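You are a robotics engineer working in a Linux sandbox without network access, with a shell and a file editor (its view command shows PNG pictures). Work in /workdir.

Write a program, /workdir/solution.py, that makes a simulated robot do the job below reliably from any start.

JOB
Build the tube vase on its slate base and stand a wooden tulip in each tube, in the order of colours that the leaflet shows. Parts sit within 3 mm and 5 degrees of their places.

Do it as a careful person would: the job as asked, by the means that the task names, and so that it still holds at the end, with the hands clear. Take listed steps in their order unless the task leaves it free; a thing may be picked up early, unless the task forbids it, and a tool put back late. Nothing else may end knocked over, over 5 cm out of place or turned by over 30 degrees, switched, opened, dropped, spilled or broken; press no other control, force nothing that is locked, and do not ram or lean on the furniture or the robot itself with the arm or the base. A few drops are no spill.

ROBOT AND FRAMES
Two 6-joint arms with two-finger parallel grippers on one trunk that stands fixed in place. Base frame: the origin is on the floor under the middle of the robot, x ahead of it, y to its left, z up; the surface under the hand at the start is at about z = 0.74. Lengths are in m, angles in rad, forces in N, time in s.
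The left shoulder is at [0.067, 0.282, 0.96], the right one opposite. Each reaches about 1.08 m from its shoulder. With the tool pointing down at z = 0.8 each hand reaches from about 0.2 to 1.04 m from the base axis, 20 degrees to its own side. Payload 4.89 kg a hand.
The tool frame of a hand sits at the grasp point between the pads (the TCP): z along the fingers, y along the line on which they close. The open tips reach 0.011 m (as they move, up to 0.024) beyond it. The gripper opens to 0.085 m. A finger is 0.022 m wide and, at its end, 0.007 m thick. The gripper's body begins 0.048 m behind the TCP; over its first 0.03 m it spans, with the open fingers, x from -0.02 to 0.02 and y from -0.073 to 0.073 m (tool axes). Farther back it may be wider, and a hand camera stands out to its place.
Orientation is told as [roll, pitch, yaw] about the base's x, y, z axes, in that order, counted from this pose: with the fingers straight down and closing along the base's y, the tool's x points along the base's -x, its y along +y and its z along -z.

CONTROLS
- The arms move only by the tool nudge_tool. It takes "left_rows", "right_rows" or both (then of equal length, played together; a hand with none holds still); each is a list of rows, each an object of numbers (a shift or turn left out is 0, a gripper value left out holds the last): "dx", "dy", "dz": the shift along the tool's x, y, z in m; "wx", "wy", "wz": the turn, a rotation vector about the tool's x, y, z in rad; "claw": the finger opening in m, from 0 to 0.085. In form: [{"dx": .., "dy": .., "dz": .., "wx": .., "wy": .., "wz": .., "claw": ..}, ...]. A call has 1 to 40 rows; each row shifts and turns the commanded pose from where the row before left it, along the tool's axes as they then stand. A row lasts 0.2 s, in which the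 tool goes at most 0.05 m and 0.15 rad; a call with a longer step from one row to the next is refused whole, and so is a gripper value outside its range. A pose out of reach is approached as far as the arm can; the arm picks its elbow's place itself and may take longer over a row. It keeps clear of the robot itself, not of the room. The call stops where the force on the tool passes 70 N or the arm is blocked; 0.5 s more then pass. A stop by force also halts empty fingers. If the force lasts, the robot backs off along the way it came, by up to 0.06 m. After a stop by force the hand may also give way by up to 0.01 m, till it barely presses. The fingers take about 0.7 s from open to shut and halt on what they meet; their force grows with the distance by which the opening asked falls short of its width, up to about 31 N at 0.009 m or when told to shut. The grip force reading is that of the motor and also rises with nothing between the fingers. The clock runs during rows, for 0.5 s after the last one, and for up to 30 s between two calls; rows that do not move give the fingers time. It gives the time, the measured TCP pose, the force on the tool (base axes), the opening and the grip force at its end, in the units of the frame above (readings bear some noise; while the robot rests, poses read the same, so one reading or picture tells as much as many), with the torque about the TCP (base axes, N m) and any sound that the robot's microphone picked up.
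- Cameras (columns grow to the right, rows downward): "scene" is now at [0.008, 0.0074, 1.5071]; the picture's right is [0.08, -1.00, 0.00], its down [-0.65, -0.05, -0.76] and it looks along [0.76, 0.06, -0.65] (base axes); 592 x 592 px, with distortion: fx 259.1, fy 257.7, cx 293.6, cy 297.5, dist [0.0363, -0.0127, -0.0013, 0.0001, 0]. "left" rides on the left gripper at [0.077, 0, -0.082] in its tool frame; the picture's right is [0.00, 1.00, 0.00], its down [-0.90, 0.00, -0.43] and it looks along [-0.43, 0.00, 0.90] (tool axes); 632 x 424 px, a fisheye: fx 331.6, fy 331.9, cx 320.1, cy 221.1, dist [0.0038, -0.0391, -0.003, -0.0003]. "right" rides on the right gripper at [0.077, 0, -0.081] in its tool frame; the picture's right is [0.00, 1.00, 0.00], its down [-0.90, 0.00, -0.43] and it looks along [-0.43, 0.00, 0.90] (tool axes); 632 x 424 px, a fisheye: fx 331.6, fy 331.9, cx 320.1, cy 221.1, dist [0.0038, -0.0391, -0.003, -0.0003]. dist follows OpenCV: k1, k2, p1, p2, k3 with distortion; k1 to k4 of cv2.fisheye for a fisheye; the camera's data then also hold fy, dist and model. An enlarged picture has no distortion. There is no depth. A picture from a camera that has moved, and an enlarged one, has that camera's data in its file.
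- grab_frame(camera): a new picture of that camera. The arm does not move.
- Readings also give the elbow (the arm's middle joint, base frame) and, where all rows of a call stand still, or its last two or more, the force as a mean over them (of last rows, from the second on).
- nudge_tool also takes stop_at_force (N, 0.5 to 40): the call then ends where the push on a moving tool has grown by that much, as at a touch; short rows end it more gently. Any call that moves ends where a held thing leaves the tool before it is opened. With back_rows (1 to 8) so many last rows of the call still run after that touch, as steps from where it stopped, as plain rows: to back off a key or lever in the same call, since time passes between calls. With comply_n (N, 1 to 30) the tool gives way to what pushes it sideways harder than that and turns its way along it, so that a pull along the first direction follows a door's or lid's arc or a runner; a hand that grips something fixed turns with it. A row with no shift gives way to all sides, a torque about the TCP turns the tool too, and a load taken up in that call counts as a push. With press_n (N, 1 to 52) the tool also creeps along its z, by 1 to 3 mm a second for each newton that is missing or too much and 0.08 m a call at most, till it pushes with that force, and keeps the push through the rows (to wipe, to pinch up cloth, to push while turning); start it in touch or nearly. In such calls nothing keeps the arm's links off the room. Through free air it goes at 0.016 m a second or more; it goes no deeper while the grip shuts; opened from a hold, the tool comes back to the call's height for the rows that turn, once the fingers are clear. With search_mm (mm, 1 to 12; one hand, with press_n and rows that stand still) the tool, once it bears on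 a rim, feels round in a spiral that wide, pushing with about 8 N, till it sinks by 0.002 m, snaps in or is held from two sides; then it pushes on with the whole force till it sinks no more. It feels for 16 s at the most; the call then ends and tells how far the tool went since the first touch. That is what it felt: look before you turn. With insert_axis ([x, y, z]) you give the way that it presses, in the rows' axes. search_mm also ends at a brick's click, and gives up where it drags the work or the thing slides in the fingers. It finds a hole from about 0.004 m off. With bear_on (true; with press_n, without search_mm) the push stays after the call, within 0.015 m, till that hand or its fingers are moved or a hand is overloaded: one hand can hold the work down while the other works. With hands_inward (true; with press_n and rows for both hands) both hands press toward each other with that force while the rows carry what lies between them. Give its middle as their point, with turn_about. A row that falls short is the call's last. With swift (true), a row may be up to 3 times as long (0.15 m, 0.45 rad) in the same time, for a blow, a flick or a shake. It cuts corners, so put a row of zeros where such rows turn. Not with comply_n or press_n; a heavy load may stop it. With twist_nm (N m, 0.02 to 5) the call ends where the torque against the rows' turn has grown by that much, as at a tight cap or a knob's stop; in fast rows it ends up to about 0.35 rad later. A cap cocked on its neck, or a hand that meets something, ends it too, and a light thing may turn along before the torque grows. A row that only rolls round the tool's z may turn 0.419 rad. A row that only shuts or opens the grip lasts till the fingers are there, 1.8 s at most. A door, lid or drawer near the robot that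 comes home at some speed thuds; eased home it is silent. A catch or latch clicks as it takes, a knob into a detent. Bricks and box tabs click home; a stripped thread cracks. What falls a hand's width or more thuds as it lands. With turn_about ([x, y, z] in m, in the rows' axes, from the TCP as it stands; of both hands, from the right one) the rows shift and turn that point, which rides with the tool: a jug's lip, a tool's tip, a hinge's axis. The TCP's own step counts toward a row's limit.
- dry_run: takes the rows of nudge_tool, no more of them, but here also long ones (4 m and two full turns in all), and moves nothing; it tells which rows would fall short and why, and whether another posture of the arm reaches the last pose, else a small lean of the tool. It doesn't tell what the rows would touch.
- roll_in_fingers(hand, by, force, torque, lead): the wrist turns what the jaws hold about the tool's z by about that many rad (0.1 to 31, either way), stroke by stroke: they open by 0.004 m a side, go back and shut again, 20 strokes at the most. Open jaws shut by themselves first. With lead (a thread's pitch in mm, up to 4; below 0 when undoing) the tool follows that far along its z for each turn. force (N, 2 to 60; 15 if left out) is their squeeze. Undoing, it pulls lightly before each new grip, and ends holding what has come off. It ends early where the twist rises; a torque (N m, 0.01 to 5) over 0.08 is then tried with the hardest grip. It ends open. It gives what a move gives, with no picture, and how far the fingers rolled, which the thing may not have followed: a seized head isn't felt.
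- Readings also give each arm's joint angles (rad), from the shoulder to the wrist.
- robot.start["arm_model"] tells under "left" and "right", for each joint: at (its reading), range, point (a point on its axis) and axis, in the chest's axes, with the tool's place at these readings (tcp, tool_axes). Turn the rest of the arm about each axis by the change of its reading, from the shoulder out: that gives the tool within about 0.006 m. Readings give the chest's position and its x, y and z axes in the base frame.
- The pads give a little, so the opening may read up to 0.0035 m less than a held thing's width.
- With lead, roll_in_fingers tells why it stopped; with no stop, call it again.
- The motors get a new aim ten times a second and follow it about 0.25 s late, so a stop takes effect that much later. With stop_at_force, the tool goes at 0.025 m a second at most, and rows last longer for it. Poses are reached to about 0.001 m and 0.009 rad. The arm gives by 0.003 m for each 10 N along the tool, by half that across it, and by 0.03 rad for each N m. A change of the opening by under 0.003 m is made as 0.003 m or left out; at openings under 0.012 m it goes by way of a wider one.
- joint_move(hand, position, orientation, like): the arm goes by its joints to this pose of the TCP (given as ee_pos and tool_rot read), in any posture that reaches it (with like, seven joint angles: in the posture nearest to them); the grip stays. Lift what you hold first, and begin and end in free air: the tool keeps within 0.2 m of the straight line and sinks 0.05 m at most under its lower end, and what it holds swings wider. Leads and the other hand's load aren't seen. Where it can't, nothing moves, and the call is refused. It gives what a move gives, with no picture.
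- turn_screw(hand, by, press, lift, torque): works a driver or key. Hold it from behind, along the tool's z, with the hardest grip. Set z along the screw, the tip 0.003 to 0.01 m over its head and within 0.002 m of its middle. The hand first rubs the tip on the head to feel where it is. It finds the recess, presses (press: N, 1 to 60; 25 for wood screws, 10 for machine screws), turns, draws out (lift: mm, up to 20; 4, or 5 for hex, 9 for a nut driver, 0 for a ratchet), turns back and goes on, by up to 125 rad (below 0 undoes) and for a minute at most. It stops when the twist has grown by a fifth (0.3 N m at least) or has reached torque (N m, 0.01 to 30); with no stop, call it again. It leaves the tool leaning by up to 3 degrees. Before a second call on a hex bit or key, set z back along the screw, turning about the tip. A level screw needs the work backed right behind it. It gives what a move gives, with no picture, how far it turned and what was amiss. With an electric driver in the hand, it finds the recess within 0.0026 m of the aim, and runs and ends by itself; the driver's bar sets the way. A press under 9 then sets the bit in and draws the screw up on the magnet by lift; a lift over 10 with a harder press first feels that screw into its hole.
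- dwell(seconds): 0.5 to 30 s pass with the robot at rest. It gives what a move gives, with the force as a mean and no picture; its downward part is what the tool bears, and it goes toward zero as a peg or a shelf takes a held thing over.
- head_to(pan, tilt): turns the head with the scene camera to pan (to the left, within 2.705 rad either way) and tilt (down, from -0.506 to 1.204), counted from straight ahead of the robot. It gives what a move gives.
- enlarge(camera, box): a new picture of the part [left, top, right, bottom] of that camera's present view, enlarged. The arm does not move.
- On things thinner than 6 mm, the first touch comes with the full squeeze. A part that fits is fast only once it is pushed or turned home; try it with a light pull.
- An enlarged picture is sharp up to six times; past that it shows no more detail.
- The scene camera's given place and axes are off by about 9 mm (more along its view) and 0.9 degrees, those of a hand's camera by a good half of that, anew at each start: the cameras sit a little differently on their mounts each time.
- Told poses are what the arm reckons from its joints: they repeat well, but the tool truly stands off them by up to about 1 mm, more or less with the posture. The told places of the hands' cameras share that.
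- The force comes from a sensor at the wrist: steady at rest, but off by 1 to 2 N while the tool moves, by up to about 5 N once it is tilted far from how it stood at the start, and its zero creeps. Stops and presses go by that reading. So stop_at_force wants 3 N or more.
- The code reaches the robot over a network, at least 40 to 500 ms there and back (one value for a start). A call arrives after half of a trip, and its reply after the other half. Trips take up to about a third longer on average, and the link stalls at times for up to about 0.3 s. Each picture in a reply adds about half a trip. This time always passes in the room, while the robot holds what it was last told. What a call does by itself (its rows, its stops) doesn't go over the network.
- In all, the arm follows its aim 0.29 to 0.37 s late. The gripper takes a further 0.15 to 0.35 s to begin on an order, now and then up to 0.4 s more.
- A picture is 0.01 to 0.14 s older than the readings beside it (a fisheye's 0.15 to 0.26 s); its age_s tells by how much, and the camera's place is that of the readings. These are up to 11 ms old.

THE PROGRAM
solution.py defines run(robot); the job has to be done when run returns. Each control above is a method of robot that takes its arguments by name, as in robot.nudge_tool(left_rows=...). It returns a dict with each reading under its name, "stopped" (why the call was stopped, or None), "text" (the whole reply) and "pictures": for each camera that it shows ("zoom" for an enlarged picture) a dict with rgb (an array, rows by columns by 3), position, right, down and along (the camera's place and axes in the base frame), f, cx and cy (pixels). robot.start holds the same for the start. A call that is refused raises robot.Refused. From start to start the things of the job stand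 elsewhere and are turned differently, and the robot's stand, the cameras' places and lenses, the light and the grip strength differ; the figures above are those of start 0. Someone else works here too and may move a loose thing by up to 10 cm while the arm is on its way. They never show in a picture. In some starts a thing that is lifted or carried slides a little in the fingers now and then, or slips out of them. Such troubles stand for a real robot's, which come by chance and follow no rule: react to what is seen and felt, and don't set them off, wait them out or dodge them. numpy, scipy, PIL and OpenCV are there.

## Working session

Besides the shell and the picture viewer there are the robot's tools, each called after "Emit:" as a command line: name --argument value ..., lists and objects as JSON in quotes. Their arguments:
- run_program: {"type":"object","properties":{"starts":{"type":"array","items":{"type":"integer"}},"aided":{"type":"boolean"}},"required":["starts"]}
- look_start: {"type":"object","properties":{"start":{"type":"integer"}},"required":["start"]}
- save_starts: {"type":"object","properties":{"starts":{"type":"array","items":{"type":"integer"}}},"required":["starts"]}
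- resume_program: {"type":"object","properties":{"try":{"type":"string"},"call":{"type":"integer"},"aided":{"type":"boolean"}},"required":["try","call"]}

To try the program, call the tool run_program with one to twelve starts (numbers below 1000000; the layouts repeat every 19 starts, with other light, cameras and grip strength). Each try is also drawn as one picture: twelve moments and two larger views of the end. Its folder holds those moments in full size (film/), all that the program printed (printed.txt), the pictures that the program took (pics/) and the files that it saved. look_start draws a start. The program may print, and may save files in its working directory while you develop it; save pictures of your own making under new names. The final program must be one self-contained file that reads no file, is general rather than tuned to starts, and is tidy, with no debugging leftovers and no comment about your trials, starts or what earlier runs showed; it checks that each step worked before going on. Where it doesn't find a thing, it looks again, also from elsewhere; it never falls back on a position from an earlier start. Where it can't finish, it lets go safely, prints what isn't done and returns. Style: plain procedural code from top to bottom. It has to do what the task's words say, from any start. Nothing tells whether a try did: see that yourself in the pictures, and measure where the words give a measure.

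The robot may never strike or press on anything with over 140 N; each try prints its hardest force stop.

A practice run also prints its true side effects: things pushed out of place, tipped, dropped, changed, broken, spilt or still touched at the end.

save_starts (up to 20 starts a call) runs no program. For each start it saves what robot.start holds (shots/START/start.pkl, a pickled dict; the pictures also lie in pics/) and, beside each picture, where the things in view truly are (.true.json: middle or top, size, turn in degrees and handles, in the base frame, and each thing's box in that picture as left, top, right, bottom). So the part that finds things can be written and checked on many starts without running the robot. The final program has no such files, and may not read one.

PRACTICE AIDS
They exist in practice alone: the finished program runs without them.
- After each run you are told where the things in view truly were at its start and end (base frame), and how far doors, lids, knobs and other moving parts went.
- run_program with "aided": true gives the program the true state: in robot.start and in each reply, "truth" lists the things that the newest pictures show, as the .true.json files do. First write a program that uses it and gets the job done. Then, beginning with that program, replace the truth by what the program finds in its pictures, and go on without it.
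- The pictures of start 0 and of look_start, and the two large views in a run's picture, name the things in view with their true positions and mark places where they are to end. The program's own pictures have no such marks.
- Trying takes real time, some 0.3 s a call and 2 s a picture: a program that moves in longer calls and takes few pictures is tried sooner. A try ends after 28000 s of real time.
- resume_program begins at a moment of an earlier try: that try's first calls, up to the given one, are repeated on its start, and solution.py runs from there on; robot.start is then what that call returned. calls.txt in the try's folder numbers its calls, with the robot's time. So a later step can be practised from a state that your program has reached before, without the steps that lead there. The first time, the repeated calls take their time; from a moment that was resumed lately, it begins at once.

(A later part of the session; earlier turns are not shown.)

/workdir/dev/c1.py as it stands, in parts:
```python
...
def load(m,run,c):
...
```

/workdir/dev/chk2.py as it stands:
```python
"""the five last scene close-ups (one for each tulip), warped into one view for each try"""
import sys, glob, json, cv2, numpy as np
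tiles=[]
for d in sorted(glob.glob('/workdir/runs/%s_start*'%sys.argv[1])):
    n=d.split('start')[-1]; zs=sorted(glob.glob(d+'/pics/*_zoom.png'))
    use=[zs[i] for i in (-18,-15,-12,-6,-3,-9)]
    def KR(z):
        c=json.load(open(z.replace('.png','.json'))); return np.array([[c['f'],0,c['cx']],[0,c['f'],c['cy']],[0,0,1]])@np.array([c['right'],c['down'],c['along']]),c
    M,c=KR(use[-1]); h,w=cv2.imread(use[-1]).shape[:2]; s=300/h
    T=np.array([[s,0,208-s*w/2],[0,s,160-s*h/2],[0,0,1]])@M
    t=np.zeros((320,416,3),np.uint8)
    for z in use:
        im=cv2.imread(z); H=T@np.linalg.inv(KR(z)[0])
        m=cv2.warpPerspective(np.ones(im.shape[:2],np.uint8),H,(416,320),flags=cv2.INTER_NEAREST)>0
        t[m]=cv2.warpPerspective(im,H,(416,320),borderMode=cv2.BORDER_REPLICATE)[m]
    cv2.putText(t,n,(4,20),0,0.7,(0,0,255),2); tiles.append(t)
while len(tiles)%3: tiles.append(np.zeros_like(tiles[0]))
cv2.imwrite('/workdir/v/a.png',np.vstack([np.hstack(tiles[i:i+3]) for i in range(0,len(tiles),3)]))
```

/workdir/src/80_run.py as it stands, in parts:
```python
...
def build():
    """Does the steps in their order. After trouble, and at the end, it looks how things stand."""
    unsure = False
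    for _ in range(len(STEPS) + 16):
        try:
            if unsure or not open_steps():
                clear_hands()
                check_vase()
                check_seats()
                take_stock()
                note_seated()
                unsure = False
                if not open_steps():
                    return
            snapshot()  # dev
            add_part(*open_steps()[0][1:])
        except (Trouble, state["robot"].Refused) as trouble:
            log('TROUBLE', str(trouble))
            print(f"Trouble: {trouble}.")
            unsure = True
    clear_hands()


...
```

Emit:
run_program --starts '[139,140,141,142,143,144,145,146,147,148]' --aided true

```text
start 139: the program ran to its end; ended at 1157 s after 694 calls; force stops 0; side effects: none; picture: runs/040_start139/film.png
truly, at the start (base frame, m): slate base middle [0.87, -0.008, 0.752], turned -89.0 degrees; oak upright middle [0.789, -0.246, 0.822], turned -92.0 degrees; oak upright middle [0.787, -0.326, 0.822], turned -92.0 degrees; wide rail middle [0.653, -0.042, 0.746], turned -92.0 degrees; narrow rail middle [0.762, 0.007, 0.746], turned -82.0 degrees; glass tube middle [0.717, -0.237, 0.809], turned -74.0 degrees; wooden tulip middle [0.748, 0.325, 0.77], turned -91.0 degrees; glass tube middle [1.028, -0.237, 0.809], turned -149.0 degrees; wooden tulip middle [0.746, 0.225, 0.77], turned -91.0 degrees; glass tube middle [0.636, -0.266, 0.809], turned 163.0 degrees; wooden tulip middle [0.75, 0.425, 0.77], turned -91.0 degrees; glass tube middle [0.695, -0.351, 0.809], turned -22.0 degrees; wooden tulip middle [0.747, 0.275, 0.77], turned -91.0 degrees; glass tube middle [0.638, -0.323, 0.809], turned 36.0 degrees; wooden tulip middle [0.749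, 0.375, 0.77], turned -91.0 degrees; tulip rest middle [0.746, 0.325, 0.756], turned -91.0 degrees
truly, at the end (base frame, m): slate base middle [0.87, -0.008, 0.752], turned -89.0 degrees; oak upright middle [0.867, 0.127, 0.814], turned -89.0 degrees; oak upright middle [0.873, -0.141, 0.814], turned -89.0 degrees; wide rail middle [0.87, -0.007, 0.806], turned 91.0 degrees; narrow rail middle [0.87, -0.007, 0.866], turned -89.0 degrees; glass tube middle [0.868, 0.041, 0.827], turned -4.0 degrees; wooden tulip middle [0.863, 0.089, 0.886], turned -106.0 degrees; glass tube middle [0.867, 0.088, 0.827], turned -103.0 degrees; wooden tulip middle [0.869, 0.045, 0.886], turned -105.0 degrees; glass tube middle [0.871, -0.055, 0.827], turned -120.0 degrees; wooden tulip middle [0.869, -0.003, 0.886], turned -121.0 degrees; glass tube middle [0.87, -0.007, 0.827], turned 54.0 degrees; wooden tulip middle [0.874, -0.052, 0.886], turned -101.0 degrees; glass tube middle [0.871, -0.103, 0.827], turned 59.0 degrees; wooden tulip middle [0.871, -0.099, 0.886], turned -88.0 degrees
Trouble: the tulip 5 does not lie in the fingers as it should.
The vase is built and the tulips stand in the leaflet's order.

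start 140: the program ran to its end; ended at 1018 s after 640 calls; force stops 0; side effects: none; picture: runs/040_start140/film.png
truly, at the start (base frame, m): slate base middle [0.897, 0.041, 0.752], turned -86.0 degrees; oak upright middle [0.833, -0.205, 0.822], turned -90.0 degrees; oak upright middle [0.833, -0.285, 0.822], turned -90.0 degrees; wide rail middle [0.7, 0.045, 0.746], turned -91.0 degrees; narrow rail middle [0.788, 0.028, 0.746], turned -89.0 degrees; glass tube middle [0.636, -0.02, 0.809], turned -14.0 degrees; wooden tulip middle [0.786, 0.363, 0.77], turned -85.0 degrees; glass tube middle [1.031, -0.204, 0.809], turned -76.0 degrees; wooden tulip middle [0.795, 0.264, 0.77], turned -85.0 degrees; glass tube middle [0.966, -0.402, 0.809], turned 22.0 degrees; wooden tulip middle [0.777, 0.463, 0.77], turned -85.0 degrees; glass tube middle [0.708, -0.212, 0.809], turned 12.0 degrees; wooden tulip middle [0.791, 0.313, 0.77], turned -85.0 degrees; glass tube middle [0.684, -0.155, 0.809], turned -82.0 degrees; wooden tulip middle [0.782, 0.413, 0.77], turned -85.0 degrees; tube block middle [0.865, -0.265, 0.756], turned -90.0 degrees
truly, at the end (base frame, m): slate base middle [0.897, 0.041, 0.752], turned -86.0 degrees; oak upright middle [0.906, -0.093, 0.814], turned -86.0 degrees; oak upright middle [0.889, 0.175, 0.814], turned -86.0 degrees; wide rail middle [0.898, 0.041, 0.806], turned -86.0 degrees; narrow rail middle [0.897, 0.041, 0.866], turned -86.0 degrees; glass tube middle [0.903, -0.055, 0.827], turned 20.0 degrees; wooden tulip middle [0.894, 0.139, 0.886], turned -103.0 degrees; glass tube middle [0.897, 0.04, 0.827], turned -27.0 degrees; wooden tulip middle [0.894, 0.093, 0.886], turned -88.0 degrees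; glass tube middle [0.894, 0.089, 0.827], turned 71.0 degrees; wooden tulip middle [0.9, 0.043, 0.886], turned -121.0 degrees; glass tube middle [0.901, -0.007, 0.827], turned 46.0 degrees; wooden tulip middle [0.896, -0.008, 0.886], turned -102.0 degrees; glass tube middle [0.892, 0.136, 0.827], turned -93.0 degrees; wooden tulip middle [0.903, -0.051, 0.886], turned -69.0 degrees
The vase is built and the tulips stand in the leaflet's order.

start 141: the program ran to its end; ended at 1361 s after 784 calls; force stops 0; side effects: none; picture: runs/040_start141/film.png
truly, at the start (base frame, m): slate base middle [0.786, -0.012, 0.752], turned -91.0 degrees; oak upright middle [0.713, -0.249, 0.822], turned -88.0 degrees; oak upright middle [0.716, -0.329, 0.822], turned -88.0 degrees; wide rail middle [0.58, -0.015, 0.746], turned -98.0 degrees; narrow rail middle [0.688, -0.014, 0.746], turned -93.0 degrees; glass tube middle [0.889, -0.168, 0.809], turned 35.0 degrees; wooden tulip middle [0.732, 0.303, 0.77], turned -100.0 degrees; glass tube middle [0.994, -0.324, 0.809], turned 122.0 degrees; wooden tulip middle [0.716, 0.205, 0.77], turned -100.0 degrees; glass tube middle [0.595, -0.234, 0.809], turned 59.0 degrees; wooden tulip middle [0.749, 0.402, 0.77], turned -100.0 degrees; glass tube middle [1.015, -0.214, 0.809], turned -84.0 degrees; wooden tulip middle [0.724, 0.254, 0.77], turned -100.0 degrees; glass tube middle [0.6, -0.372, 0.809], turned -121.0 degrees; wooden tulip middle [0.741, 0.353, 0.77], turned -100.0 degrees; tulip rest middle [0.73, 0.305, 0.756], turned -100.0 degrees
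truly, at the end (base frame, m): slate base middle [0.786, -0.012, 0.752], turned -91.0 degrees; oak upright middle [0.783, -0.146, 0.814], turned -91.0 degrees; oak upright middle [0.789, 0.122, 0.814], turned -91.0 degrees; wide rail middle [0.787, -0.012, 0.806], turned -91.0 degrees; narrow rail middle [0.787, -0.012, 0.866], turned -91.0 degrees; glass tube middle [0.787, -0.011, 0.827], turned 63.0 degrees; wooden tulip middle [0.79, 0.088, 0.886], turned -109.0 degrees; glass tube middle [0.788, 0.036, 0.827], turned -179.0 degrees; wooden tulip middle [0.788, 0.039, 0.886], turned -93.0 degrees; glass tube middle [0.786, -0.06, 0.827], turned 133.0 degrees; wooden tulip middle [0.79, -0.01, 0.886], turned -124.0 degrees; glass tube middle [0.789, 0.084, 0.827], turned -36.0 degrees; wooden tulip middle [0.788, -0.057, 0.886], turned -106.0 degrees; glass tube middle [0.784, -0.107, 0.827], turned -22.0 degrees; wooden tulip middle [0.786, -0.104, 0.886], turned -94.0 degrees; dipping dish middle [0.676, -0.516, 0.756], turned 180.0 degrees
Trouble: the right hand was stopped: stopped in row 5 (right hand): the held thing left the tool; the commanded pose is now the measured one.
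Trouble: the left hand was stopped: stopped in row 5 (left hand): the held thing left the tool; the commanded pose is now the measured one.
The vase is built and the tulips stand in the leaflet's order.

start 142: the program ran to its end; ended at 1010 s after 649 calls; force stops 0; side effects: none; picture: runs/040_start142/film.png
truly, at the start (base frame, m): slate base middle [0.832, 0.08, 0.752], turned -93.0 degrees; oak upright middle [0.756, -0.184, 0.822], turned -89.0 degrees; oak upright middle [0.758, -0.264, 0.822], turned -89.0 degrees; wide rail middle [0.658, 0.061, 0.746], turned -90.0 degrees; narrow rail middle [0.732, 0.091, 0.746], turned -90.0 degrees; glass tube middle [0.587, 0.055, 0.809], turned 139.0 degrees; wooden tulip middle [0.808, 0.413, 0.77], turned -88.0 degrees; glass tube middle [0.921, 0.031, 0.809], turned -6.0 degrees; wooden tulip middle [0.812, 0.314, 0.77], turned -88.0 degrees; glass tube middle [0.632, -0.212, 0.809], turned -112.0 degrees; wooden tulip middle [0.804, 0.513, 0.77], turned -88.0 degrees; glass tube middle [0.952, -0.098, 0.809], turned -120.0 degrees; wooden tulip middle [0.81, 0.364, 0.77], turned -88.0 degrees; glass tube middle [1.012, -0.107, 0.809], turned -52.0 degrees; wooden tulip middle [0.806, 0.463, 0.77], turned -88.0 degrees; tube block middle [0.79, -0.243, 0.756], turned -89.0 degrees
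truly, at the end (base frame, m): slate base middle [0.832, 0.08, 0.752], turned -93.0 degrees; oak upright middle [0.825, -0.054, 0.814], turned -93.0 degrees; oak upright middle [0.839, 0.214, 0.814], turned -93.0 degrees; wide rail middle [0.832, 0.08, 0.806], turned 87.0 degrees; narrow rail middle [0.832, 0.08, 0.866], turned -93.0 degrees; glass tube middle [0.838, 0.175, 0.827], turned 151.0 degrees; wooden tulip middle [0.839, 0.179, 0.886], turned -112.0 degrees; glass tube middle [0.827, -0.016, 0.827], turned -29.0 degrees; wooden tulip middle [0.834, 0.132, 0.886], turned -93.0 degrees; glass tube middle [0.829, 0.033, 0.827], turned -55.0 degrees; wooden tulip middle [0.833, 0.084, 0.886], turned -109.0 degrees; glass tube middle [0.834, 0.128, 0.827], turned -78.0 degrees; wooden tulip middle [0.829, 0.036, 0.886], turned -94.0 degrees; glass tube middle [0.832, 0.08, 0.827], turned -10.0 degrees; wooden tulip middle [0.826, -0.012, 0.886], turned -93.0 degrees
The vase is built and the tulips stand in the leaflet's order.

start 143: the program ran to its end; ended at 1086 s after 647 calls; force stops 0; side effects: none; picture: runs/040_start143/film.png
truly, at the start (base frame, m): slate base middle [0.793, 0.011, 0.752], turned -96.0 degrees; oak upright middle [0.733, -0.255, 0.822], turned -90.0 degrees; oak upright middle [0.733, -0.335, 0.822], turned -90.0 degrees; wide rail middle [0.601, -0.044, 0.746], turned -86.0 degrees; narrow rail middle [0.692, 0.007, 0.746], turned -91.0 degrees; glass tube middle [0.908, -0.362, 0.809], turned 52.0 degrees; wooden tulip middle [0.747, 0.322, 0.77], turned -88.0 degrees; glass tube middle [0.892, -0.064, 0.809], turned 2.0 degrees; wooden tulip middle [0.75, 0.222, 0.77], turned -88.0 degrees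; glass tube middle [0.885, -0.277, 0.809], turned -21.0 degrees; wooden tulip middle [0.743, 0.422, 0.77], turned -88.0 degrees; glass tube middle [0.922, -0.153, 0.809], turned 84.0 degrees; wooden tulip middle [0.749, 0.272, 0.77], turned -88.0 degrees; glass tube middle [0.561, -0.258, 0.809], turned -95.0 degrees; wooden tulip middle [0.745, 0.372, 0.77], turned -88.0 degrees; tulip rest middle [0.744, 0.323, 0.756], turned -88.0 degrees
truly, at the end (base frame, m): slate base middle [0.793, 0.011, 0.752], turned -96.0 degrees; oak upright middle [0.78, -0.122, 0.814], turned -96.0 degrees; oak upright middle [0.807, 0.145, 0.814], turned -96.0 degrees; wide rail middle [0.794, 0.012, 0.806], turned -96.0 degrees; narrow rail middle [0.794, 0.012, 0.866], turned -96.0 degrees; glass tube middle [0.799, 0.06, 0.827], turned 107.0 degrees; wooden tulip middle [0.804, 0.111, 0.886], turned -110.0 degrees; glass tube middle [0.785, -0.084, 0.827], turned 42.0 degrees; wooden tulip middle [0.795, 0.061, 0.887], turned -72.0 degrees; glass tube middle [0.794, 0.011, 0.827], turned 20.0 degrees; wooden tulip middle [0.795, 0.015, 0.886], turned -123.0 degrees; glass tube middle [0.803, 0.108, 0.827], turned 139.0 degrees; wooden tulip middle [0.788, -0.032, 0.886], turned -97.0 degrees; glass tube middle [0.789, -0.036, 0.827], turned -116.0 degrees; wooden tulip middle [0.783, -0.081, 0.886], turned -82.0 degrees; dipping dish middle [0.676, -0.516, 0.756], turned 180.0 degrees
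The vase is built and the tulips stand in the leaflet's order.

start 144: the program ran to its end; ended at 1211 s after 645 calls; force stops 0; side effects: none; picture: runs/040_start144/film.png
truly, at the start (base frame, m): slate base middle [0.819, 0.003, 0.752], turned 88.0 degrees; oak upright middle [0.733, -0.255, 0.822], turned -90.0 degrees; oak upright middle [0.733, -0.335, 0.822], turned -90.0 degrees; wide rail middle [0.61, -0.053, 0.746], turned 89.0 degrees; narrow rail middle [0.69, 0.016, 0.746], turned -91.0 degrees; glass tube middle [0.63, -0.33, 0.809], turned 70.0 degrees; wooden tulip middle [0.745, 0.32, 0.77], turned -87.0 degrees; glass tube middle [0.969, -0.173, 0.809], turned 55.0 degrees; wooden tulip middle [0.749, 0.22, 0.77], turned -87.0 degrees; glass tube middle [0.809, -0.181, 0.809], turned -118.0 degrees; wooden tulip middle [0.74, 0.42, 0.77], turned -87.0 degrees; glass tube middle [0.619, -0.271, 0.809], turned -85.0 degrees; wooden tulip middle [0.747, 0.27, 0.77], turned -87.0 degrees; glass tube middle [0.901, -0.152, 0.809], turned 65.0 degrees; wooden tulip middle [0.742, 0.37, 0.77], turned -87.0 degrees; tube block middle [0.765, -0.315, 0.756], turned -90.0 degrees
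truly, at the end (base frame, m): slate base middle [0.819, 0.003, 0.752], turned 88.0 degrees; oak upright middle [0.814, -0.131, 0.814], turned -92.0 degrees; oak upright middle [0.824, 0.137, 0.814], turned -92.0 degrees; wide rail middle [0.819, 0.003, 0.806], turned 88.0 degrees; narrow rail middle [0.819, 0.003, 0.866], turned -92.0 degrees; glass tube middle [0.819, 0.003, 0.827], turned 158.0 degrees; wooden tulip middle [0.826, 0.102, 0.886], turned -108.0 degrees; glass tube middle [0.817, -0.044, 0.827], turned 84.0 degrees; wooden tulip middle [0.819, 0.055, 0.886], turned -78.0 degrees; glass tube middle [0.815, -0.092, 0.827], turned -135.0 degrees; wooden tulip middle [0.822, 0.005, 0.886], turned -131.0 degrees; glass tube middle [0.82, 0.051, 0.827], turned -28.0 degrees; wooden tulip middle [0.82, -0.042, 0.886], turned -106.0 degrees; glass tube middle [0.823, 0.099, 0.827], turned 79.0 degrees; wooden tulip middle [0.816, -0.089, 0.886], turned -81.0 degrees; dipping dish middle [0.676, -0.516, 0.756], turned 180.0 degrees
The vase is built and the tulips stand in the leaflet's order.

start 145: the program ran to its end; ended at 1125 s after 713 calls; force stops 0; side effects: none; picture: runs/040_start145/film.png
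truly, at the start (base frame, m): slate base middle [0.805, 0.008, 0.752], turned -93.0 degrees; oak upright middle [0.733, -0.255, 0.822], turned -90.0 degrees; oak upright middle [0.733, -0.335, 0.822], turned -90.0 degrees; wide rail middle [0.577, -0.002, 0.746], turned -95.0 degrees; narrow rail middle [0.684, -0.012, 0.746], turned -78.0 degrees; glass tube middle [0.622, -0.236, 0.809], turned 9.0 degrees; wooden tulip middle [0.75, 0.314, 0.77], turned -90.0 degrees; glass tube middle [0.923, -0.242, 0.809], turned 168.0 degrees; wooden tulip middle [0.75, 0.214, 0.77], turned -90.0 degrees; glass tube middle [0.586, -0.338, 0.809], turned 139.0 degrees; wooden tulip middle [0.751, 0.414, 0.77], turned -90.0 degrees; glass tube middle [0.568, -0.206, 0.809], turned 137.0 degrees; wooden tulip middle [0.75, 0.264, 0.77], turned -90.0 degrees; glass tube middle [0.897, -0.389, 0.809], turned 103.0 degrees; wooden tulip middle [0.75, 0.364, 0.77], turned -90.0 degrees; tulip rest middle [0.748, 0.314, 0.756], turned -90.0 degrees
truly, at the end (base frame, m): slate base middle [0.805, 0.008, 0.752], turned -93.0 degrees; oak upright middle [0.797, -0.126, 0.814], turned -93.0 degrees; oak upright middle [0.812, 0.142, 0.814], turned -93.0 degrees; wide rail middle [0.805, 0.008, 0.806], turned -93.0 degrees; narrow rail middle [0.805, 0.008, 0.866], turned -93.0 degrees; glass tube middle [0.805, 0.008, 0.827], turned 81.0 degrees; wooden tulip middle [0.811, 0.108, 0.886], turned -112.0 degrees; glass tube middle [0.808, 0.056, 0.827], turned -136.0 degrees; wooden tulip middle [0.804, 0.053, 0.886], turned -65.0 degrees; glass tube middle [0.799, -0.087, 0.827], turned -120.0 degrees; wooden tulip middle [0.808, 0.011, 0.886], turned -120.0 degrees; glass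 tube middle [0.803, -0.039, 0.827], turned -151.0 degrees; wooden tulip middle [0.805, -0.036, 0.887], turned -97.0 degrees; glass tube middle [0.81, 0.105, 0.827], turned 160.0 degrees; wooden tulip middle [0.8, -0.083, 0.886], turned -96.0 degrees; dipping dish middle [0.676, -0.516, 0.756], turned 180.0 degrees
Trouble: the right hand was stopped: stopped in row 5 (right hand): the held thing left the tool; the commanded pose is now the measured one.
The vase is built and the tulips stand in the leaflet's order.

start 146: the program ran to its end; ended at 1260 s after 651 calls; force stops 0; side effects: none; picture: runs/040_start146/film.png
truly, at the start (base frame, m): slate base middle [0.853, 0.097, 0.752], turned -89.0 degrees; oak upright middle [0.777, -0.163, 0.822], turned -90.0 degrees; oak upright middle [0.777, -0.243, 0.822], turned -90.0 degrees; wide rail middle [0.63, 0.1, 0.746], turned -85.0 degrees; narrow rail middle [0.736, 0.088, 0.746], turned -83.0 degrees; glass tube middle [0.693, -0.17, 0.809], turned 49.0 degrees; wooden tulip middle [0.781, 0.409, 0.77], turned -90.0 degrees; glass tube middle [0.613, -0.175, 0.809], turned -158.0 degrees; wooden tulip middle [0.781, 0.309, 0.77], turned -90.0 degrees; glass tube middle [0.703, -0.286, 0.809], turned -176.0 degrees; wooden tulip middle [0.782, 0.509, 0.77], turned -90.0 degrees; glass tube middle [0.986, -0.028, 0.809], turned 171.0 degrees; wooden tulip middle [0.781, 0.359, 0.77], turned -90.0 degrees; glass tube middle [0.916, -0.232, 0.809], turned -156.0 degrees; wooden tulip middle [0.782, 0.459, 0.77], turned -90.0 degrees; tulip rest middle [0.779, 0.41, 0.756], turned -90.0 degrees
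truly, at the end (base frame, m): slate base middle [0.853, 0.097, 0.752], turned -89.0 degrees; oak upright middle [0.855, -0.037, 0.814], turned -89.0 degrees; oak upright middle [0.851, 0.231, 0.814], turned -89.0 degrees; wide rail middle [0.853, 0.097, 0.806], turned -89.0 degrees; narrow rail middle [0.853, 0.097, 0.866], turned -89.0 degrees; glass tube middle [0.853, 0.049, 0.827], turned 94.0 degrees; wooden tulip middle [0.848, 0.19, 0.886], turned -107.0 degrees; glass tube middle [0.852, 0.192, 0.827], turned -172.0 degrees; wooden tulip middle [0.854, 0.148, 0.886], turned -62.0 degrees; glass tube middle [0.853, 0.097, 0.827], turned -129.0 degrees; wooden tulip middle [0.856, 0.099, 0.886], turned -126.0 degrees; glass tube middle [0.854, 0.001, 0.827], turned -158.0 degrees; wooden tulip middle [0.855, 0.052, 0.886], turned -105.0 degrees; glass tube middle [0.853, 0.145, 0.827], turned -125.0 degrees; wooden tulip middle [0.856, 0.005, 0.886], turned -87.0 degrees
The vase is built and the tulips stand in the leaflet's order.

start 147: the program ran to its end; ended at 1325 s after 706 calls; force stops 0; side effects: none; picture: runs/040_start147/film.png
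truly, at the start (base frame, m): slate base middle [0.777, -0.003, 0.752], turned -93.0 degrees; oak upright middle [0.733, -0.255, 0.822], turned -90.0 degrees; oak upright middle [0.733, -0.335, 0.822], turned -90.0 degrees; wide rail middle [0.574, 0.0, 0.746], turned -82.0 degrees; narrow rail middle [0.668, -0.002, 0.746], turned -92.0 degrees; glass tube middle [0.875, -0.134, 0.809], turned 28.0 degrees; wooden tulip middle [0.7, 0.307, 0.77], turned -85.0 degrees; glass tube middle [0.895, -0.218, 0.809], turned -37.0 degrees; wooden tulip middle [0.709, 0.208, 0.77], turned -85.0 degrees; glass tube middle [0.632, -0.344, 0.809], turned -3.0 degrees; wooden tulip middle [0.69, 0.407, 0.77], turned -85.0 degrees; glass tube middle [0.914, -0.03, 0.809], turned 61.0 degrees; wooden tulip middle [0.704, 0.258, 0.77], turned -85.0 degrees; glass tube middle [0.948, -0.31, 0.809], turned 97.0 degrees; wooden tulip middle [0.695, 0.357, 0.77], turned -85.0 degrees; tube block middle [0.765, -0.315, 0.756], turned -90.0 degrees
truly, at the end (base frame, m): slate base middle [0.777, -0.003, 0.752], turned -93.0 degrees; oak upright middle [0.784, 0.131, 0.814], turned -93.0 degrees; oak upright middle [0.771, -0.137, 0.814], turned -93.0 degrees; wide rail middle [0.778, -0.003, 0.806], turned -93.0 degrees; narrow rail middle [0.778, -0.003, 0.866], turned -93.0 degrees; glass tube middle [0.777, -0.002, 0.827], turned 55.0 degrees; wooden tulip middle [0.785, 0.096, 0.886], turned -108.0 degrees; glass tube middle [0.782, 0.094, 0.827], turned 5.0 degrees; wooden tulip middle [0.783, 0.048, 0.886], turned -72.0 degrees; glass tube middle [0.775, -0.05, 0.827], turned 84.0 degrees; wooden tulip middle [0.773, -0.006, 0.886], turned -119.0 degrees; glass tube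 middle [0.773, -0.1, 0.827], turned 88.0 degrees; wooden tulip middle [0.772, -0.047, 0.886], turned -104.0 degrees; glass tube middle [0.78, 0.045, 0.827], turned 150.0 degrees; wooden tulip middle [0.776, -0.097, 0.886], turned -106.0 degrees; dipping dish middle [0.676, -0.516, 0.756], turned 180.0 degrees
Trouble: the left hand was stopped: stopped in row 5 (left hand): the held thing left the tool; the commanded pose is now the measured one.
The vase is built and the tulips stand in the leaflet's order.

start 148: the program ran to its end; ended at 1167 s after 648 calls; force stops 0; side effects: none; picture: runs/040_start148/film.png
truly, at the start (base frame, m): slate base middle [0.772, 0.116, 0.752], turned -91.0 degrees; oak upright middle [0.699, -0.187, 0.822], turned -88.0 degrees; oak upright middle [0.702, -0.267, 0.822], turned -88.0 degrees; wide rail middle [0.572, 0.098, 0.746], turned -83.0 degrees; narrow rail middle [0.678, 0.092, 0.746], turned -93.0 degrees; glass tube middle [1.009, 0.031, 0.809], turned -107.0 degrees; wooden tulip middle [0.723, 0.414, 0.77], turned -90.0 degrees; glass tube middle [0.951, -0.268, 0.809], turned 119.0 degrees; wooden tulip middle [0.723, 0.314, 0.77], turned -90.0 degrees; glass tube middle [0.888, -0.106, 0.809], turned 72.0 degrees; wooden tulip middle [0.723, 0.514, 0.77], turned -90.0 degrees; glass tube middle [0.542, -0.088, 0.809], turned 87.0 degrees; wooden tulip middle [0.723, 0.364, 0.77], turned -90.0 degrees; glass tube middle [0.569, -0.145, 0.809], turned 48.0 degrees; wooden tulip middle [0.723, 0.464, 0.77], turned -90.0 degrees; tulip rest middle [0.72, 0.415, 0.756], turned -90.0 degrees
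truly, at the end (base frame, m): slate base middle [0.772, 0.116, 0.752], turned -91.0 degrees; oak upright middle [0.774, 0.25, 0.814], turned -91.0 degrees; oak upright middle [0.771, -0.018, 0.814], turned -91.0 degrees; wide rail middle [0.773, 0.116, 0.806], turned -91.0 degrees; narrow rail middle [0.773, 0.116, 0.866], turned -91.0 degrees; glass tube middle [0.771, 0.019, 0.827], turned -78.0 degrees; wooden tulip middle [0.775, 0.216, 0.886], turned -108.0 degrees; glass tube middle [0.774, 0.212, 0.827], turned 178.0 degrees; wooden tulip middle [0.773, 0.159, 0.886], turned -64.0 degrees; glass tube middle [0.772, 0.164, 0.827], turned 116.0 degrees; wooden tulip middle [0.776, 0.117, 0.886], turned -127.0 degrees; glass tube middle [0.772, 0.116, 0.827], turned 147.0 degrees; wooden tulip middle [0.771, 0.072, 0.886], turned -103.0 degrees; glass tube middle [0.771, 0.069, 0.827], turned 123.0 degrees; wooden tulip middle [0.769, 0.014, 0.886], turned -83.0 degrees; dipping dish middle [0.67, -0.504, 0.756], turned 180.0 degrees
The vase is built and the tulips stand in the leaflet's order.
```

```bash
cd /workdir; python dev/chk2.py 040; for r in 139 141 145 147; do echo == $r; grep "TROUBLE\|far hold\|examined\|leads\|found seated\|put \[\|touch\|astray" runs/040_start$r/log.txt | cut -c1-130; done; echo; grep -h "there" runs/040*/log.txt | awk '{k=$3; m=$4; if ($4=="rail") {m=$5}; if (m<0.02) print}' | cut -c1-100; grep -c searched runs/040*/log.txt | tr '\n' ' '
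```

```text
== 139
#502 astray 0.003341 0.01034
#521 far hold [1.353 -0.4358 -0.8632 -1.909 316.1 0.2999] [-1 0.11 0.09 0.1 0.23 0.3 0.17 0.05 0.02] E(-1.4 0.2 -1.6 tilt 106)
#521 TROUBLE the tulip 5 does not lie in the fingers as it should
#526 touch [-0.2309 0.6185 1.074] [0.4 0.2 -1.3]
#526 put [-0.2309 0.6185 1.074] [0.4 0.2 -1.3]
== 141
#195 TROUBLE the right hand was stopped: stopped in row 5 (right hand): the held thing left the tool; the commanded pose is now th
#243 leads narrow rail ((0.39 E(0.3 -0.7 -1.0 tilt 0)) (0.39 E(0.2 -0.7 -1.0 tilt 0)) (0.39 E(0.2 -0.7 -1.0 tilt 0)) (0.39 E(0.2 -
#250 examined narrow rail [0.6881 -0.0146 0.7449] [-0.0045 -0.0008 1] 0.3843 E(0.1 -0.6 -1.1 tilt 0)
#264 TROUBLE the left hand was stopped: stopped in row 5 (left hand): the held thing left the tool; the commanded pose is now the 
#312 leads narrow rail ((0.39 E(0.9 -0.3 -0.9 tilt 0)) (0.39 E(0.9 -0.3 -0.9 tilt 0)) (0.39 E(0.9 -0.3 -0.9 tilt 0)) (0.39 E(0.9 -
#319 examined narrow rail [0.6937 -0.0141 0.7453] [-0.0022 -0.0008 1] 0.3829 E(0.7 -0.1 -0.7 tilt 0)
#557 astray 0.003927 0.005831
#558 astray 0.003069 0.006376
== 145
#79 astray 0.003015 0.005499
#269 TROUBLE the right hand was stopped: stopped in row 5 (right hand): the held thing left the tool; the commanded pose is now th
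#320 leads tube ((0.3 E(-1.3 -0.7 1.2 tilt 0)) (0.3 E(-1.2 -0.7 1.2 tilt 0)) (0.3 E(-1.2 -0.7 1.2 tilt 0)) (0.15 E(46.0 -14.2 -31.
#327 examined tube [0.9194 -0.2415 0.8099] [-0.0038 0.0001 1] 0.2486 E(-0.6 -0.5 0.9 tilt 0)
#550 astray 0.003479 0.0061
== 147
#276 astray 0.003139 0.0023
#298 astray 0.003248 0.01013
#433 TROUBLE the left hand was stopped: stopped in row 5 (left hand): the held thing left the tool; the commanded pose is now the 
#475 leads tulip ((0.34 E(-0.7 1.2 -0.0 tilt 90)) (0.33 E(-0.4 1.4 -0.2 tilt 90)) (0.32 E(-0.7 -0.3 0.7 tilt 90)) (0.32 E(-0.7 -0.
#479 examined tulip [0.6878 0.3572 0.7708] [0.9959 0.0897 -0.0068] 0.2905 E(-0.2 0.2 0.8 tilt 90)

#518    there tulip -0.02433 [0.12 0.04 0.06 0.62] [82 82 16 117]
#496    there tulip 0.01165 [0.08 0.07 0.14 0.73] [15 83 66 70]
#282    there tube -0.1048 [0.06 -0.03 0.07 0.04] [113 47 270 60]
#288    there tube -0.08612 [0.01 0.04 0.01 -0.08] [18 59 258 60]
#564    there tulip 0.01643 [0.09 0.16 0.06 0.73] [12 71 58 82]
#458    there tulip -0.1569 [0 0.01 0.06 0] [0 64 126 48]
runs/040_start139/log.txt:0 runs/040_start140/log.txt:1 runs/040_start141/log.txt:0 runs/040_start142/log.txt:0 runs/040_start143/log.txt:1 runs/040_start144/log.txt:1 runs/040_start145/log.txt:0 runs/040_start146/log.txt:1 runs/040_start147/log.txt:0 runs/040_start148/log.txt:0 
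```

View /workdir/v/a.png

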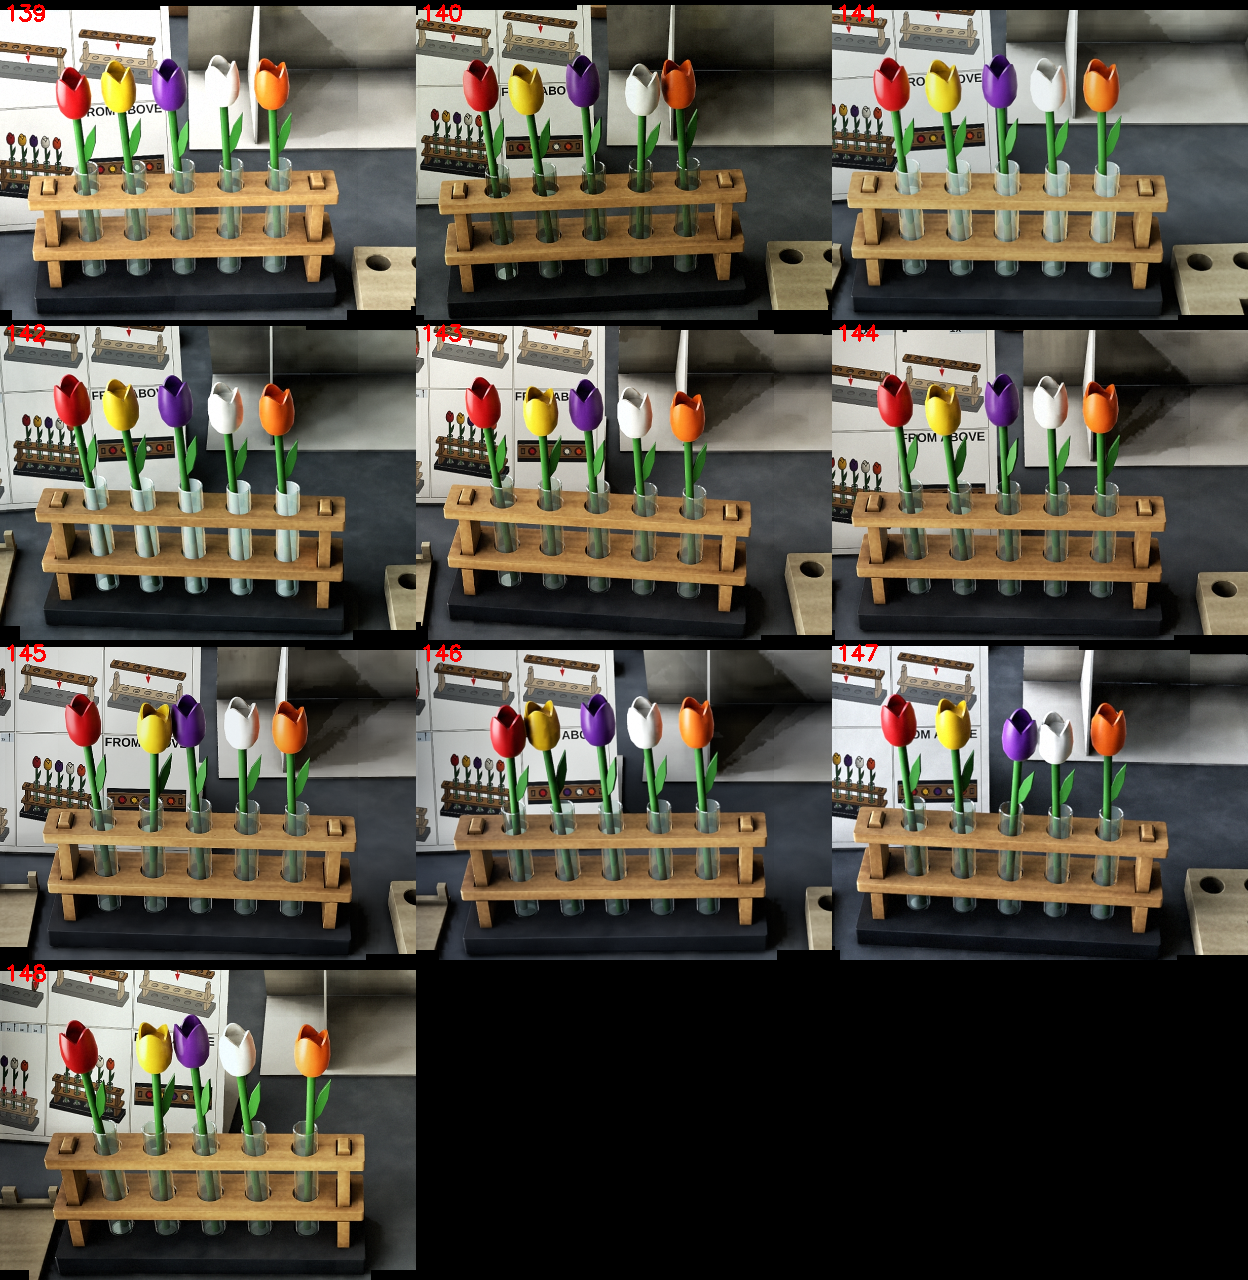

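```bash
cd /workdir; grep -h "seated tulip" runs/040*/log.txt runs/037*/log.txt | grep -o "tilt [0-9]*" | sort | uniq -c; sed -n 8,22p src/20_shapes.py; python - <<'E'
import json,glob
f=sorted(glob.glob('/workdir/start0/pics/*'))
print(f)
for g in glob.glob('/workdir/shots/0/pics/*scene.true.json')[:1]:
    t=json.load(open(g)); t=t if isinstance(t,list) else t.get('things',t)
    for x in t:
        if 'tulip' in str(x.get('name')): print(x); break
    print([x.get('name') for x in t])
E
```

```text
      2 tilt 0
      6 tilt 2
     49 tilt 3
    135 tilt 4
     11 tilt 5
      1 tilt 90

HOLES = 0.048 * np.arange(2, -3, -1)        # along slate and rails, from left to right
SLOT = 0.134                                # from the middle to each slot
SLATE_HEIGHT, RAIL_HEIGHT, BLOCK_HEIGHT = 0.024, 0.012, 0.032
TENON, LOWER_STEP, UPPER_STEP, UPRIGHT_TOP = 0.013, 0.036, 0.096, 0.114
TUBE_RADIUS, BORE, TUBE_LENGTH, TUBE_FLOOR, SOCKET_DEPTH = 0.012, 0.01, 0.138, 0.003, 0.006
STEM_RADIUS, LEAF_FOOT, HEAD_RADIUS, HEAD_MIDDLE = 0.0035, 0.146, 0.0152, 0.224
HEAD = ((0.006, 0.2015), (0.0095, 0.204), (0.0122, 0.209), (0.0142, 0.216), (HEAD_RADIUS, HEAD_MIDDLE), (0.0145, 0.233), (0.013, 0.241))
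LEAFLET_LEAN, STRIP, DOT_PITCH = 0.5, (0.151, 0.064), 0.014


def line(start, end, spacing=0.003, trim=0.002):
    start, end = np.array(start, float), np.array(end, float)
    length = np.linalg.norm(end - start)
    along = np.linspace(trim, length - trim, max(2, int(length / spacing)))
['/workdir/start0/pics/000_left.json', '/workdir/start0/pics/000_left.png', '/workdir/start0/pics/000_right.json', '/workdir/start0/pics/000_right.png', '/workdir/start0/pics/000_scene.json', '/workdir/start0/pics/000_scene.png']
{'name': 'wooden tulip', 'centre': [0.706, 0.317, 0.77], 'size': [0.034, 0.033, 0.249], 'yaw': -89.0, 'tilt': 90, 'foot_top_z': [0.75, 0.789], 'box': [224, 298, 243, 346]}
['slate base', 'oak upright', 'oak upright', 'wide rail', 'narrow rail', 'glass tube', 'wooden tulip', 'glass tube', 'wooden tulip', 'glass tube', 'wooden tulip', 'glass tube', 'wooden tulip', 'glass tube', 'wooden tulip', 'tulip rest']
```

View /workdir/start0/pics/000_scene.png

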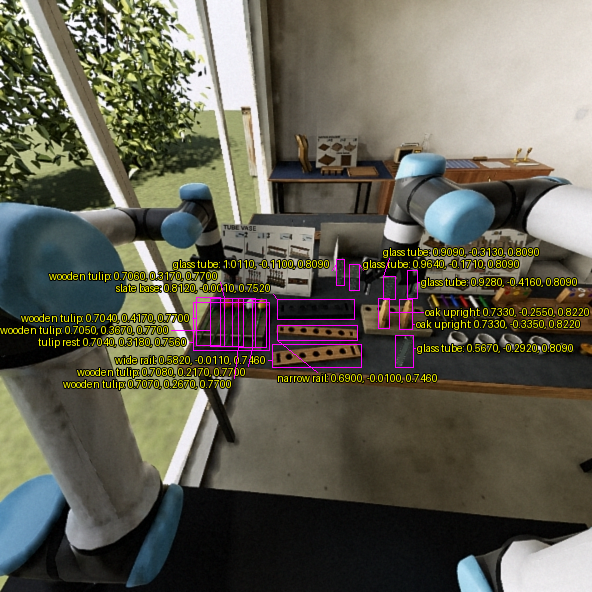

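```bash
cd /workdir; grep -H "seated tulip.*tilt [01])" runs/0[2-4]*/log.txt | cut -c1-140; grep -h "seated tulip" runs/0[2-4]*/log.txt | wc -l; ls runs | tr '\n' ' ' | cut -c1-1500
```

```text
runs/037_start135/log.txt:#580 seated tulip 3 [-0.625 -4.528 1.791] 1.97 E(0.3 -2.7 0.4 tilt 0)
runs/037_start135/log.txt:#635 seated tulip 3 [7.325 2.705 1.713] 2.098 E(2.8 -0.5 0.4 tilt 0)
494
002_start0 003_start0 004_start0 004_start7 005_start0 006_start21 006_start24 006_start28 006_start30 006_start32 006_start36 007_start21 007_start30 007_start32 008_start0 008_start21 009_start0 009_start21 010_start0 010_start21 011_start38 011_start39 011_start41 011_start44 012_start0 012_start39 012_start40 012_start41 012_start47 012_start53 013_start40 014_start40 015_start40 016_start40 017_start61 017_start62 017_start64 017_start65 017_start67 017_start68 017_start69 017_start70 017_start71 017_start73 017_start74 017_start75 018_start0 018_start39 018_start44 018_start80 019_start0 019_start39 019_start44 019_start83 020_start0 021_start0 022_start101 022_start102 022_start103 022_start104 022_start105 022_start106 023_start107 023_start108 023_start109 023_start110 023_start111 023_start112 023_start113 023_start114 023_start115 023_start116 023_start117 023_start118 024_start119 024_start120 024_start121 024_start122 024_start123 024_start124 024_start125 024_start126 024_start127 024_start128 025_start123 026_start107 027_start107 028_start107 029_start107 030_start107 031_start107 032_start107 033_start107 034_start107 035_start107 036_start107 037_start129 037_start130 037_start131 037_start132 037_start133 037_start134 037_start135 037_start136 037_start137 037_start138 038_start136 039_start136 040_start139 040_start140 040_start141 040_start142 040_start143 040_start144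 040_start145 040_start146 040_start147 040_start148 
```

```bash
cd /workdir; sed -n 23,105p src/20_shapes.py; sed -n 1,62p src/50_survey.py; grep "snapshot" runs/040_start14[035]/log.txt | cut -d/ -f2- | sed 's/log.txt:#//; s/snapshot//' | tr '\n' ' ' | sed 's/040_start//g'
```

```text
    direction = np.tile((end - start) / length, (len(along), 1))
    return np.hstack([start + along[:, None] * direction, direction])


def ring(x, y, z, radius, count=24):
    cos, sin = np.cos(np.arange(count) * 2 * np.pi / count), np.sin(np.arange(count) * 2 * np.pi / count)
    return np.c_[x + radius * cos, y + radius * sin, np.full(count, z), -sin, cos, np.zeros(count)]


def oblong(x, y, z, width, length, spacing=0.003, trim=0.002):
    corners = [(x + a * width / 2, y + b * length / 2, z) for a, b in ((-1, -1), (1, -1), (1, 1), (-1, 1))]
    return np.vstack([line(corners[i - 1], corners[i], spacing, trim) for i in range(4)])


def plate_shape(width, length, height, marks):
    """A flat part, long along y, with its origin in the middle of its underside."""
    rims = [oblong(0, 0, z, width, length, 0.004, 0.004) for z in (0.0, height)]
    return {"edges": np.vstack(rims + marks), "height": height,
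            "boxes": np.array([[0, 0, height / 2, width / 2, length / 2, height / 2, 0]])}


def pierced_shape(width, length, height, slot_width):
    holes = [ring(0, y, height, 0.013) for y in HOLES]
    slots = [oblong(0, y, height, slot_width + 0.0015, 0.0135) for y in (-SLOT, SLOT)]
    return plate_shape(width, length, height, holes + slots)


def upright_shape():
    """The stepped board, wide along x, with its origin in the middle of its lowest shoulder."""
    edges, boxes = [], []
    for half, low, high, cut in ((0.019, -TENON, 0.0, 0.003), (0.029, 0.0, LOWER_STEP, 0.0),
                                 (0.019, LOWER_STEP, UPPER_STEP, 0.002), (0.010, UPPER_STEP, UPRIGHT_TOP, 0.003)):
        boxes.append([0, 0, (low + high) / 2, half, 0.006, (high - low) / 2, 0])
        bottom, top = (low + cut, high) if low < 0 else (low, high - cut)
        for x, y in itertools.product((-half, half), (-0.006, 0.006)):
            edges.append(line((x, y, bottom), (x, y, top), 0.002, 0.001))
    for inner, outer, z in ((0.0, 0.017, -TENON), (0.02, 0.029, 0.0), (0.02, 0.029, LOWER_STEP),
                            (0.011, 0.018, UPPER_STEP), (0.0, 0.0085, UPRIGHT_TOP)):
        half = 0.006 if 0 <= z <= LOWER_STEP else 0.005
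        for side in (-1, 1):
            edges.append(line((side * outer, -half, z), (side * outer, half, z), 0.0015, 0.001))
            edges += [line((side * inner, y, z), (side * outer, y, z), 0.0015, 0.001) for y in (-half, half)]
    return {"edges": np.vstack(edges), "boxes": np.array(boxes)}


def on_leaflet(right, up):
    """A place on the printed sheet, in the frame of the leaflet's foot."""
    return np.array([up * np.sin(LEAFLET_LEAN), -right, up * np.cos(LEAFLET_LEAN)])


def leaflet_shape():
    """The sheet's rim, the grid of its eight panels, and the strip that shows the vase from above."""
    ends = [((-0.21, up), (0.21, up)) for up in (0.0, 0.297)] + [((right, 0.0), (right, 0.297)) for right in (-0.21, 0.21)]
    ends += [((-0.2, up), (0.2, up)) for up in (0.139, 0.268)] + [((right, 0.008), (right, 0.268)) for right in (-0.1, 0.0, 0.1)]
    edges = [line(on_leaflet(*a), on_leaflet(*b), 0.008) for a, b in ends]
    strip = [on_leaflet(STRIP[0] + a * 0.0455, STRIP[1] + b * 0.013) for a, b in ((-1, -1), (1, -1), (1, 1), (-1, 1))]
    edges += [line(strip[i - 1], strip[i], 0.002) for i in range(4)]
    boxes = [[*on_leaflet(0, up) + (0.03, 0, 0), 0.042, 0.21, 0.019, 0] for up in np.arange(0.02, 0.29, 0.037)]
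    return {"edges": np.vstack(edges), "boxes": np.array(boxes), "clear": True}


BLOCK_HOLES = [(0.041, y) for y in HOLES]
BLOCK_SLOTS = [(-0.032, 0.06), (-0.032, -0.02)]

SHAPES = {
    "slate": pierced_shape(0.09, 0.312, SLATE_HEIGHT, 0.04),
    "wide rail": pierced_shape(0.056, 0.308, RAIL_HEIGHT, 0.038),
    "narrow rail": pierced_shape(0.042, 0.308, RAIL_HEIGHT, 0.02),
    "block": plate_shape(0.136, 0.24, BLOCK_HEIGHT, [ring(x, y, BLOCK_HEIGHT, 0.013) for x, y in BLOCK_HOLES]),
    "upright": upright_shape(),
    "leaflet": leaflet_shape(),
    "tube": {"edges": np.vstack([ring(0, 0, z, radius, 36) for radius, z in
                                 ((0.0113, 0.001), (BORE, TUBE_FLOOR), (BORE, TUBE_LENGTH), (TUBE_RADIUS, TUBE_LENGTH))]),
             "profile": [((TUBE_RADIUS, 0.003), (TUBE_RADIUS, TUBE_LENGTH), 0.005), ((BORE, 0.005), (BORE, TUBE_LENGTH), 0.012)],
             "boxes": np.array([[0, 0, TUBE_LENGTH / 2, 0, 0, TUBE_LENGTH / 2, TUBE_RADIUS]]), "clear": True},
    "tulip": {"edges": ring(0, 0, 0.0005, STEM_RADIUS - 0.0003, 16),
              "profile": [((STEM_RADIUS, 0.002), (STEM_RADIUS, 0.2), 0.004), *((low, high, 0.0012) for low, high in zip(HEAD, HEAD[1:]))],
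              "boxes": np.array([[0, 0, 0.1, 0, 0, 0.1, STEM_RADIUS], [0, 0, 0.225, 0, 0, 0.024, 0.016]])},
    "rest": {"boxes": np.array([[0, 0, 0.004, 0.112, 0.127, 0.004, 0], [-0.076, 0, 0.016, 0.005, 0.127, 0.016, 0],
                                [0.098, 0, 0.011, 0.005, 0.127, 0.011, 0]])},
}


# ---------------------------------------------------------------------------------------------
# Finding the flat parts and calibrating the cameras on them
# ---------------------------------------------------------------------------------------------

FLAT = ("wide rail", "narrow rail", "slate", "block")


def pose_of(name):
    return state["things"][name]["pose"]


def kind_of(name):
    return state["things"][name]["kind"]


def note(name, kind, pose):
    state["things"][name] = {"kind": kind, "pose": pose}


def lose(name, kind, pose):
    """Notes that a thing has to be sought, and where it was last."""
    note(name, kind, None)
    state["last seen"][name] = pose


def boxes_of(names):
    return [box for name in names if pose_of(name) is not None
            for box in placed_boxes(kind_of(name), pose_of(name))]


def all_but(*names):
    """The boxes of all other things that one cannot see through."""
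    return boxes_of(name for name, thing in state["things"].items()
                    if name not in names and not SHAPES[thing["kind"]].get("clear") and thing["kind"] != "rest")


def begin(robot):
    start = robot.start
    state.clear()
    state.update({"robot": robot, "readings": start, "table": 0.74, "things": {}, "keep over": 0.16, "far bound": 0.0,
                  "held": {hand: None for hand in HANDS}, "backdrop": [], "places": {}, "last seen": {},
                  "taken from": {}, "tried": [], "knocked": False, "colours": {}, "lens": dict(start["pictures"]),
                  "correction": {camera: np.eye(4) for camera in CAMERAS}})
    state["aim"] = {hand: tool_pose(hand) for hand in HANDS}
    state["mount"] = {hand: inverse(tool_pose(hand)) @ told_pose(start["pictures"][hand]) for hand in HANDS}
    state["shoulder"] = {hand: np.add(start["chest position"], start["arm_model"][hand]["point"][0]) for hand in HANDS}
    arm = arm_balls("left", tool_pose("left")[None])[0][0]
    state["left bound"] = max(state["shoulder"]["left"][1] + 0.13, (arm[:, 1] + arm[:, 3]).max() + 0.01)


def turn_head(pan, tilt):
    state["robot"].head_to(pan=pan, tilt=tilt)
    state["lens"]["scene"] = state["robot"].grab_frame(camera="scene")["pictures"]["scene"]


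def fit_alone(picture, kind, guess, cover):
    """Fits a flat part to one picture whose camera is not calibrated yet, and so may be nearer or farther."""
    toward = unit(camera_pose(picture)[:3, 3] - guess[:3, 3])
    trials = [shift(*step * toward) @ guess for step in np.arange(-0.032, 0.033, 0.008)]
    trials = [search([picture], kind, trial, trial, (0.008, 0.008, 0, 0, 0, 0.035), 0.0015, cover) for trial in trials]
    pose = trials[np.argmax(likeness(picture, kind, guess, np.array(trials), 0.0015, cover))]
    return refine([picture], kind, pose, pose, np.array([0.02, 0.02, 0.02, 0.015, 0.02, 0.1]), cover)
140/61  140/100  140/139  140/178  140/217  140/257  140/297  140/332  140/371  140/411  140/452  140/492  140/534  140/576  143/61  143/99  143/142  143/181  143/220  143/261  143/301  143/341  143/381  143/421  143/463  143/503  143/545  143/587  145/61  145/99  145/138  145/177  145/216  145/254  145/327  145/366  145/404  145/444  145/485  145/527  145/569  145/611  145/653  
```

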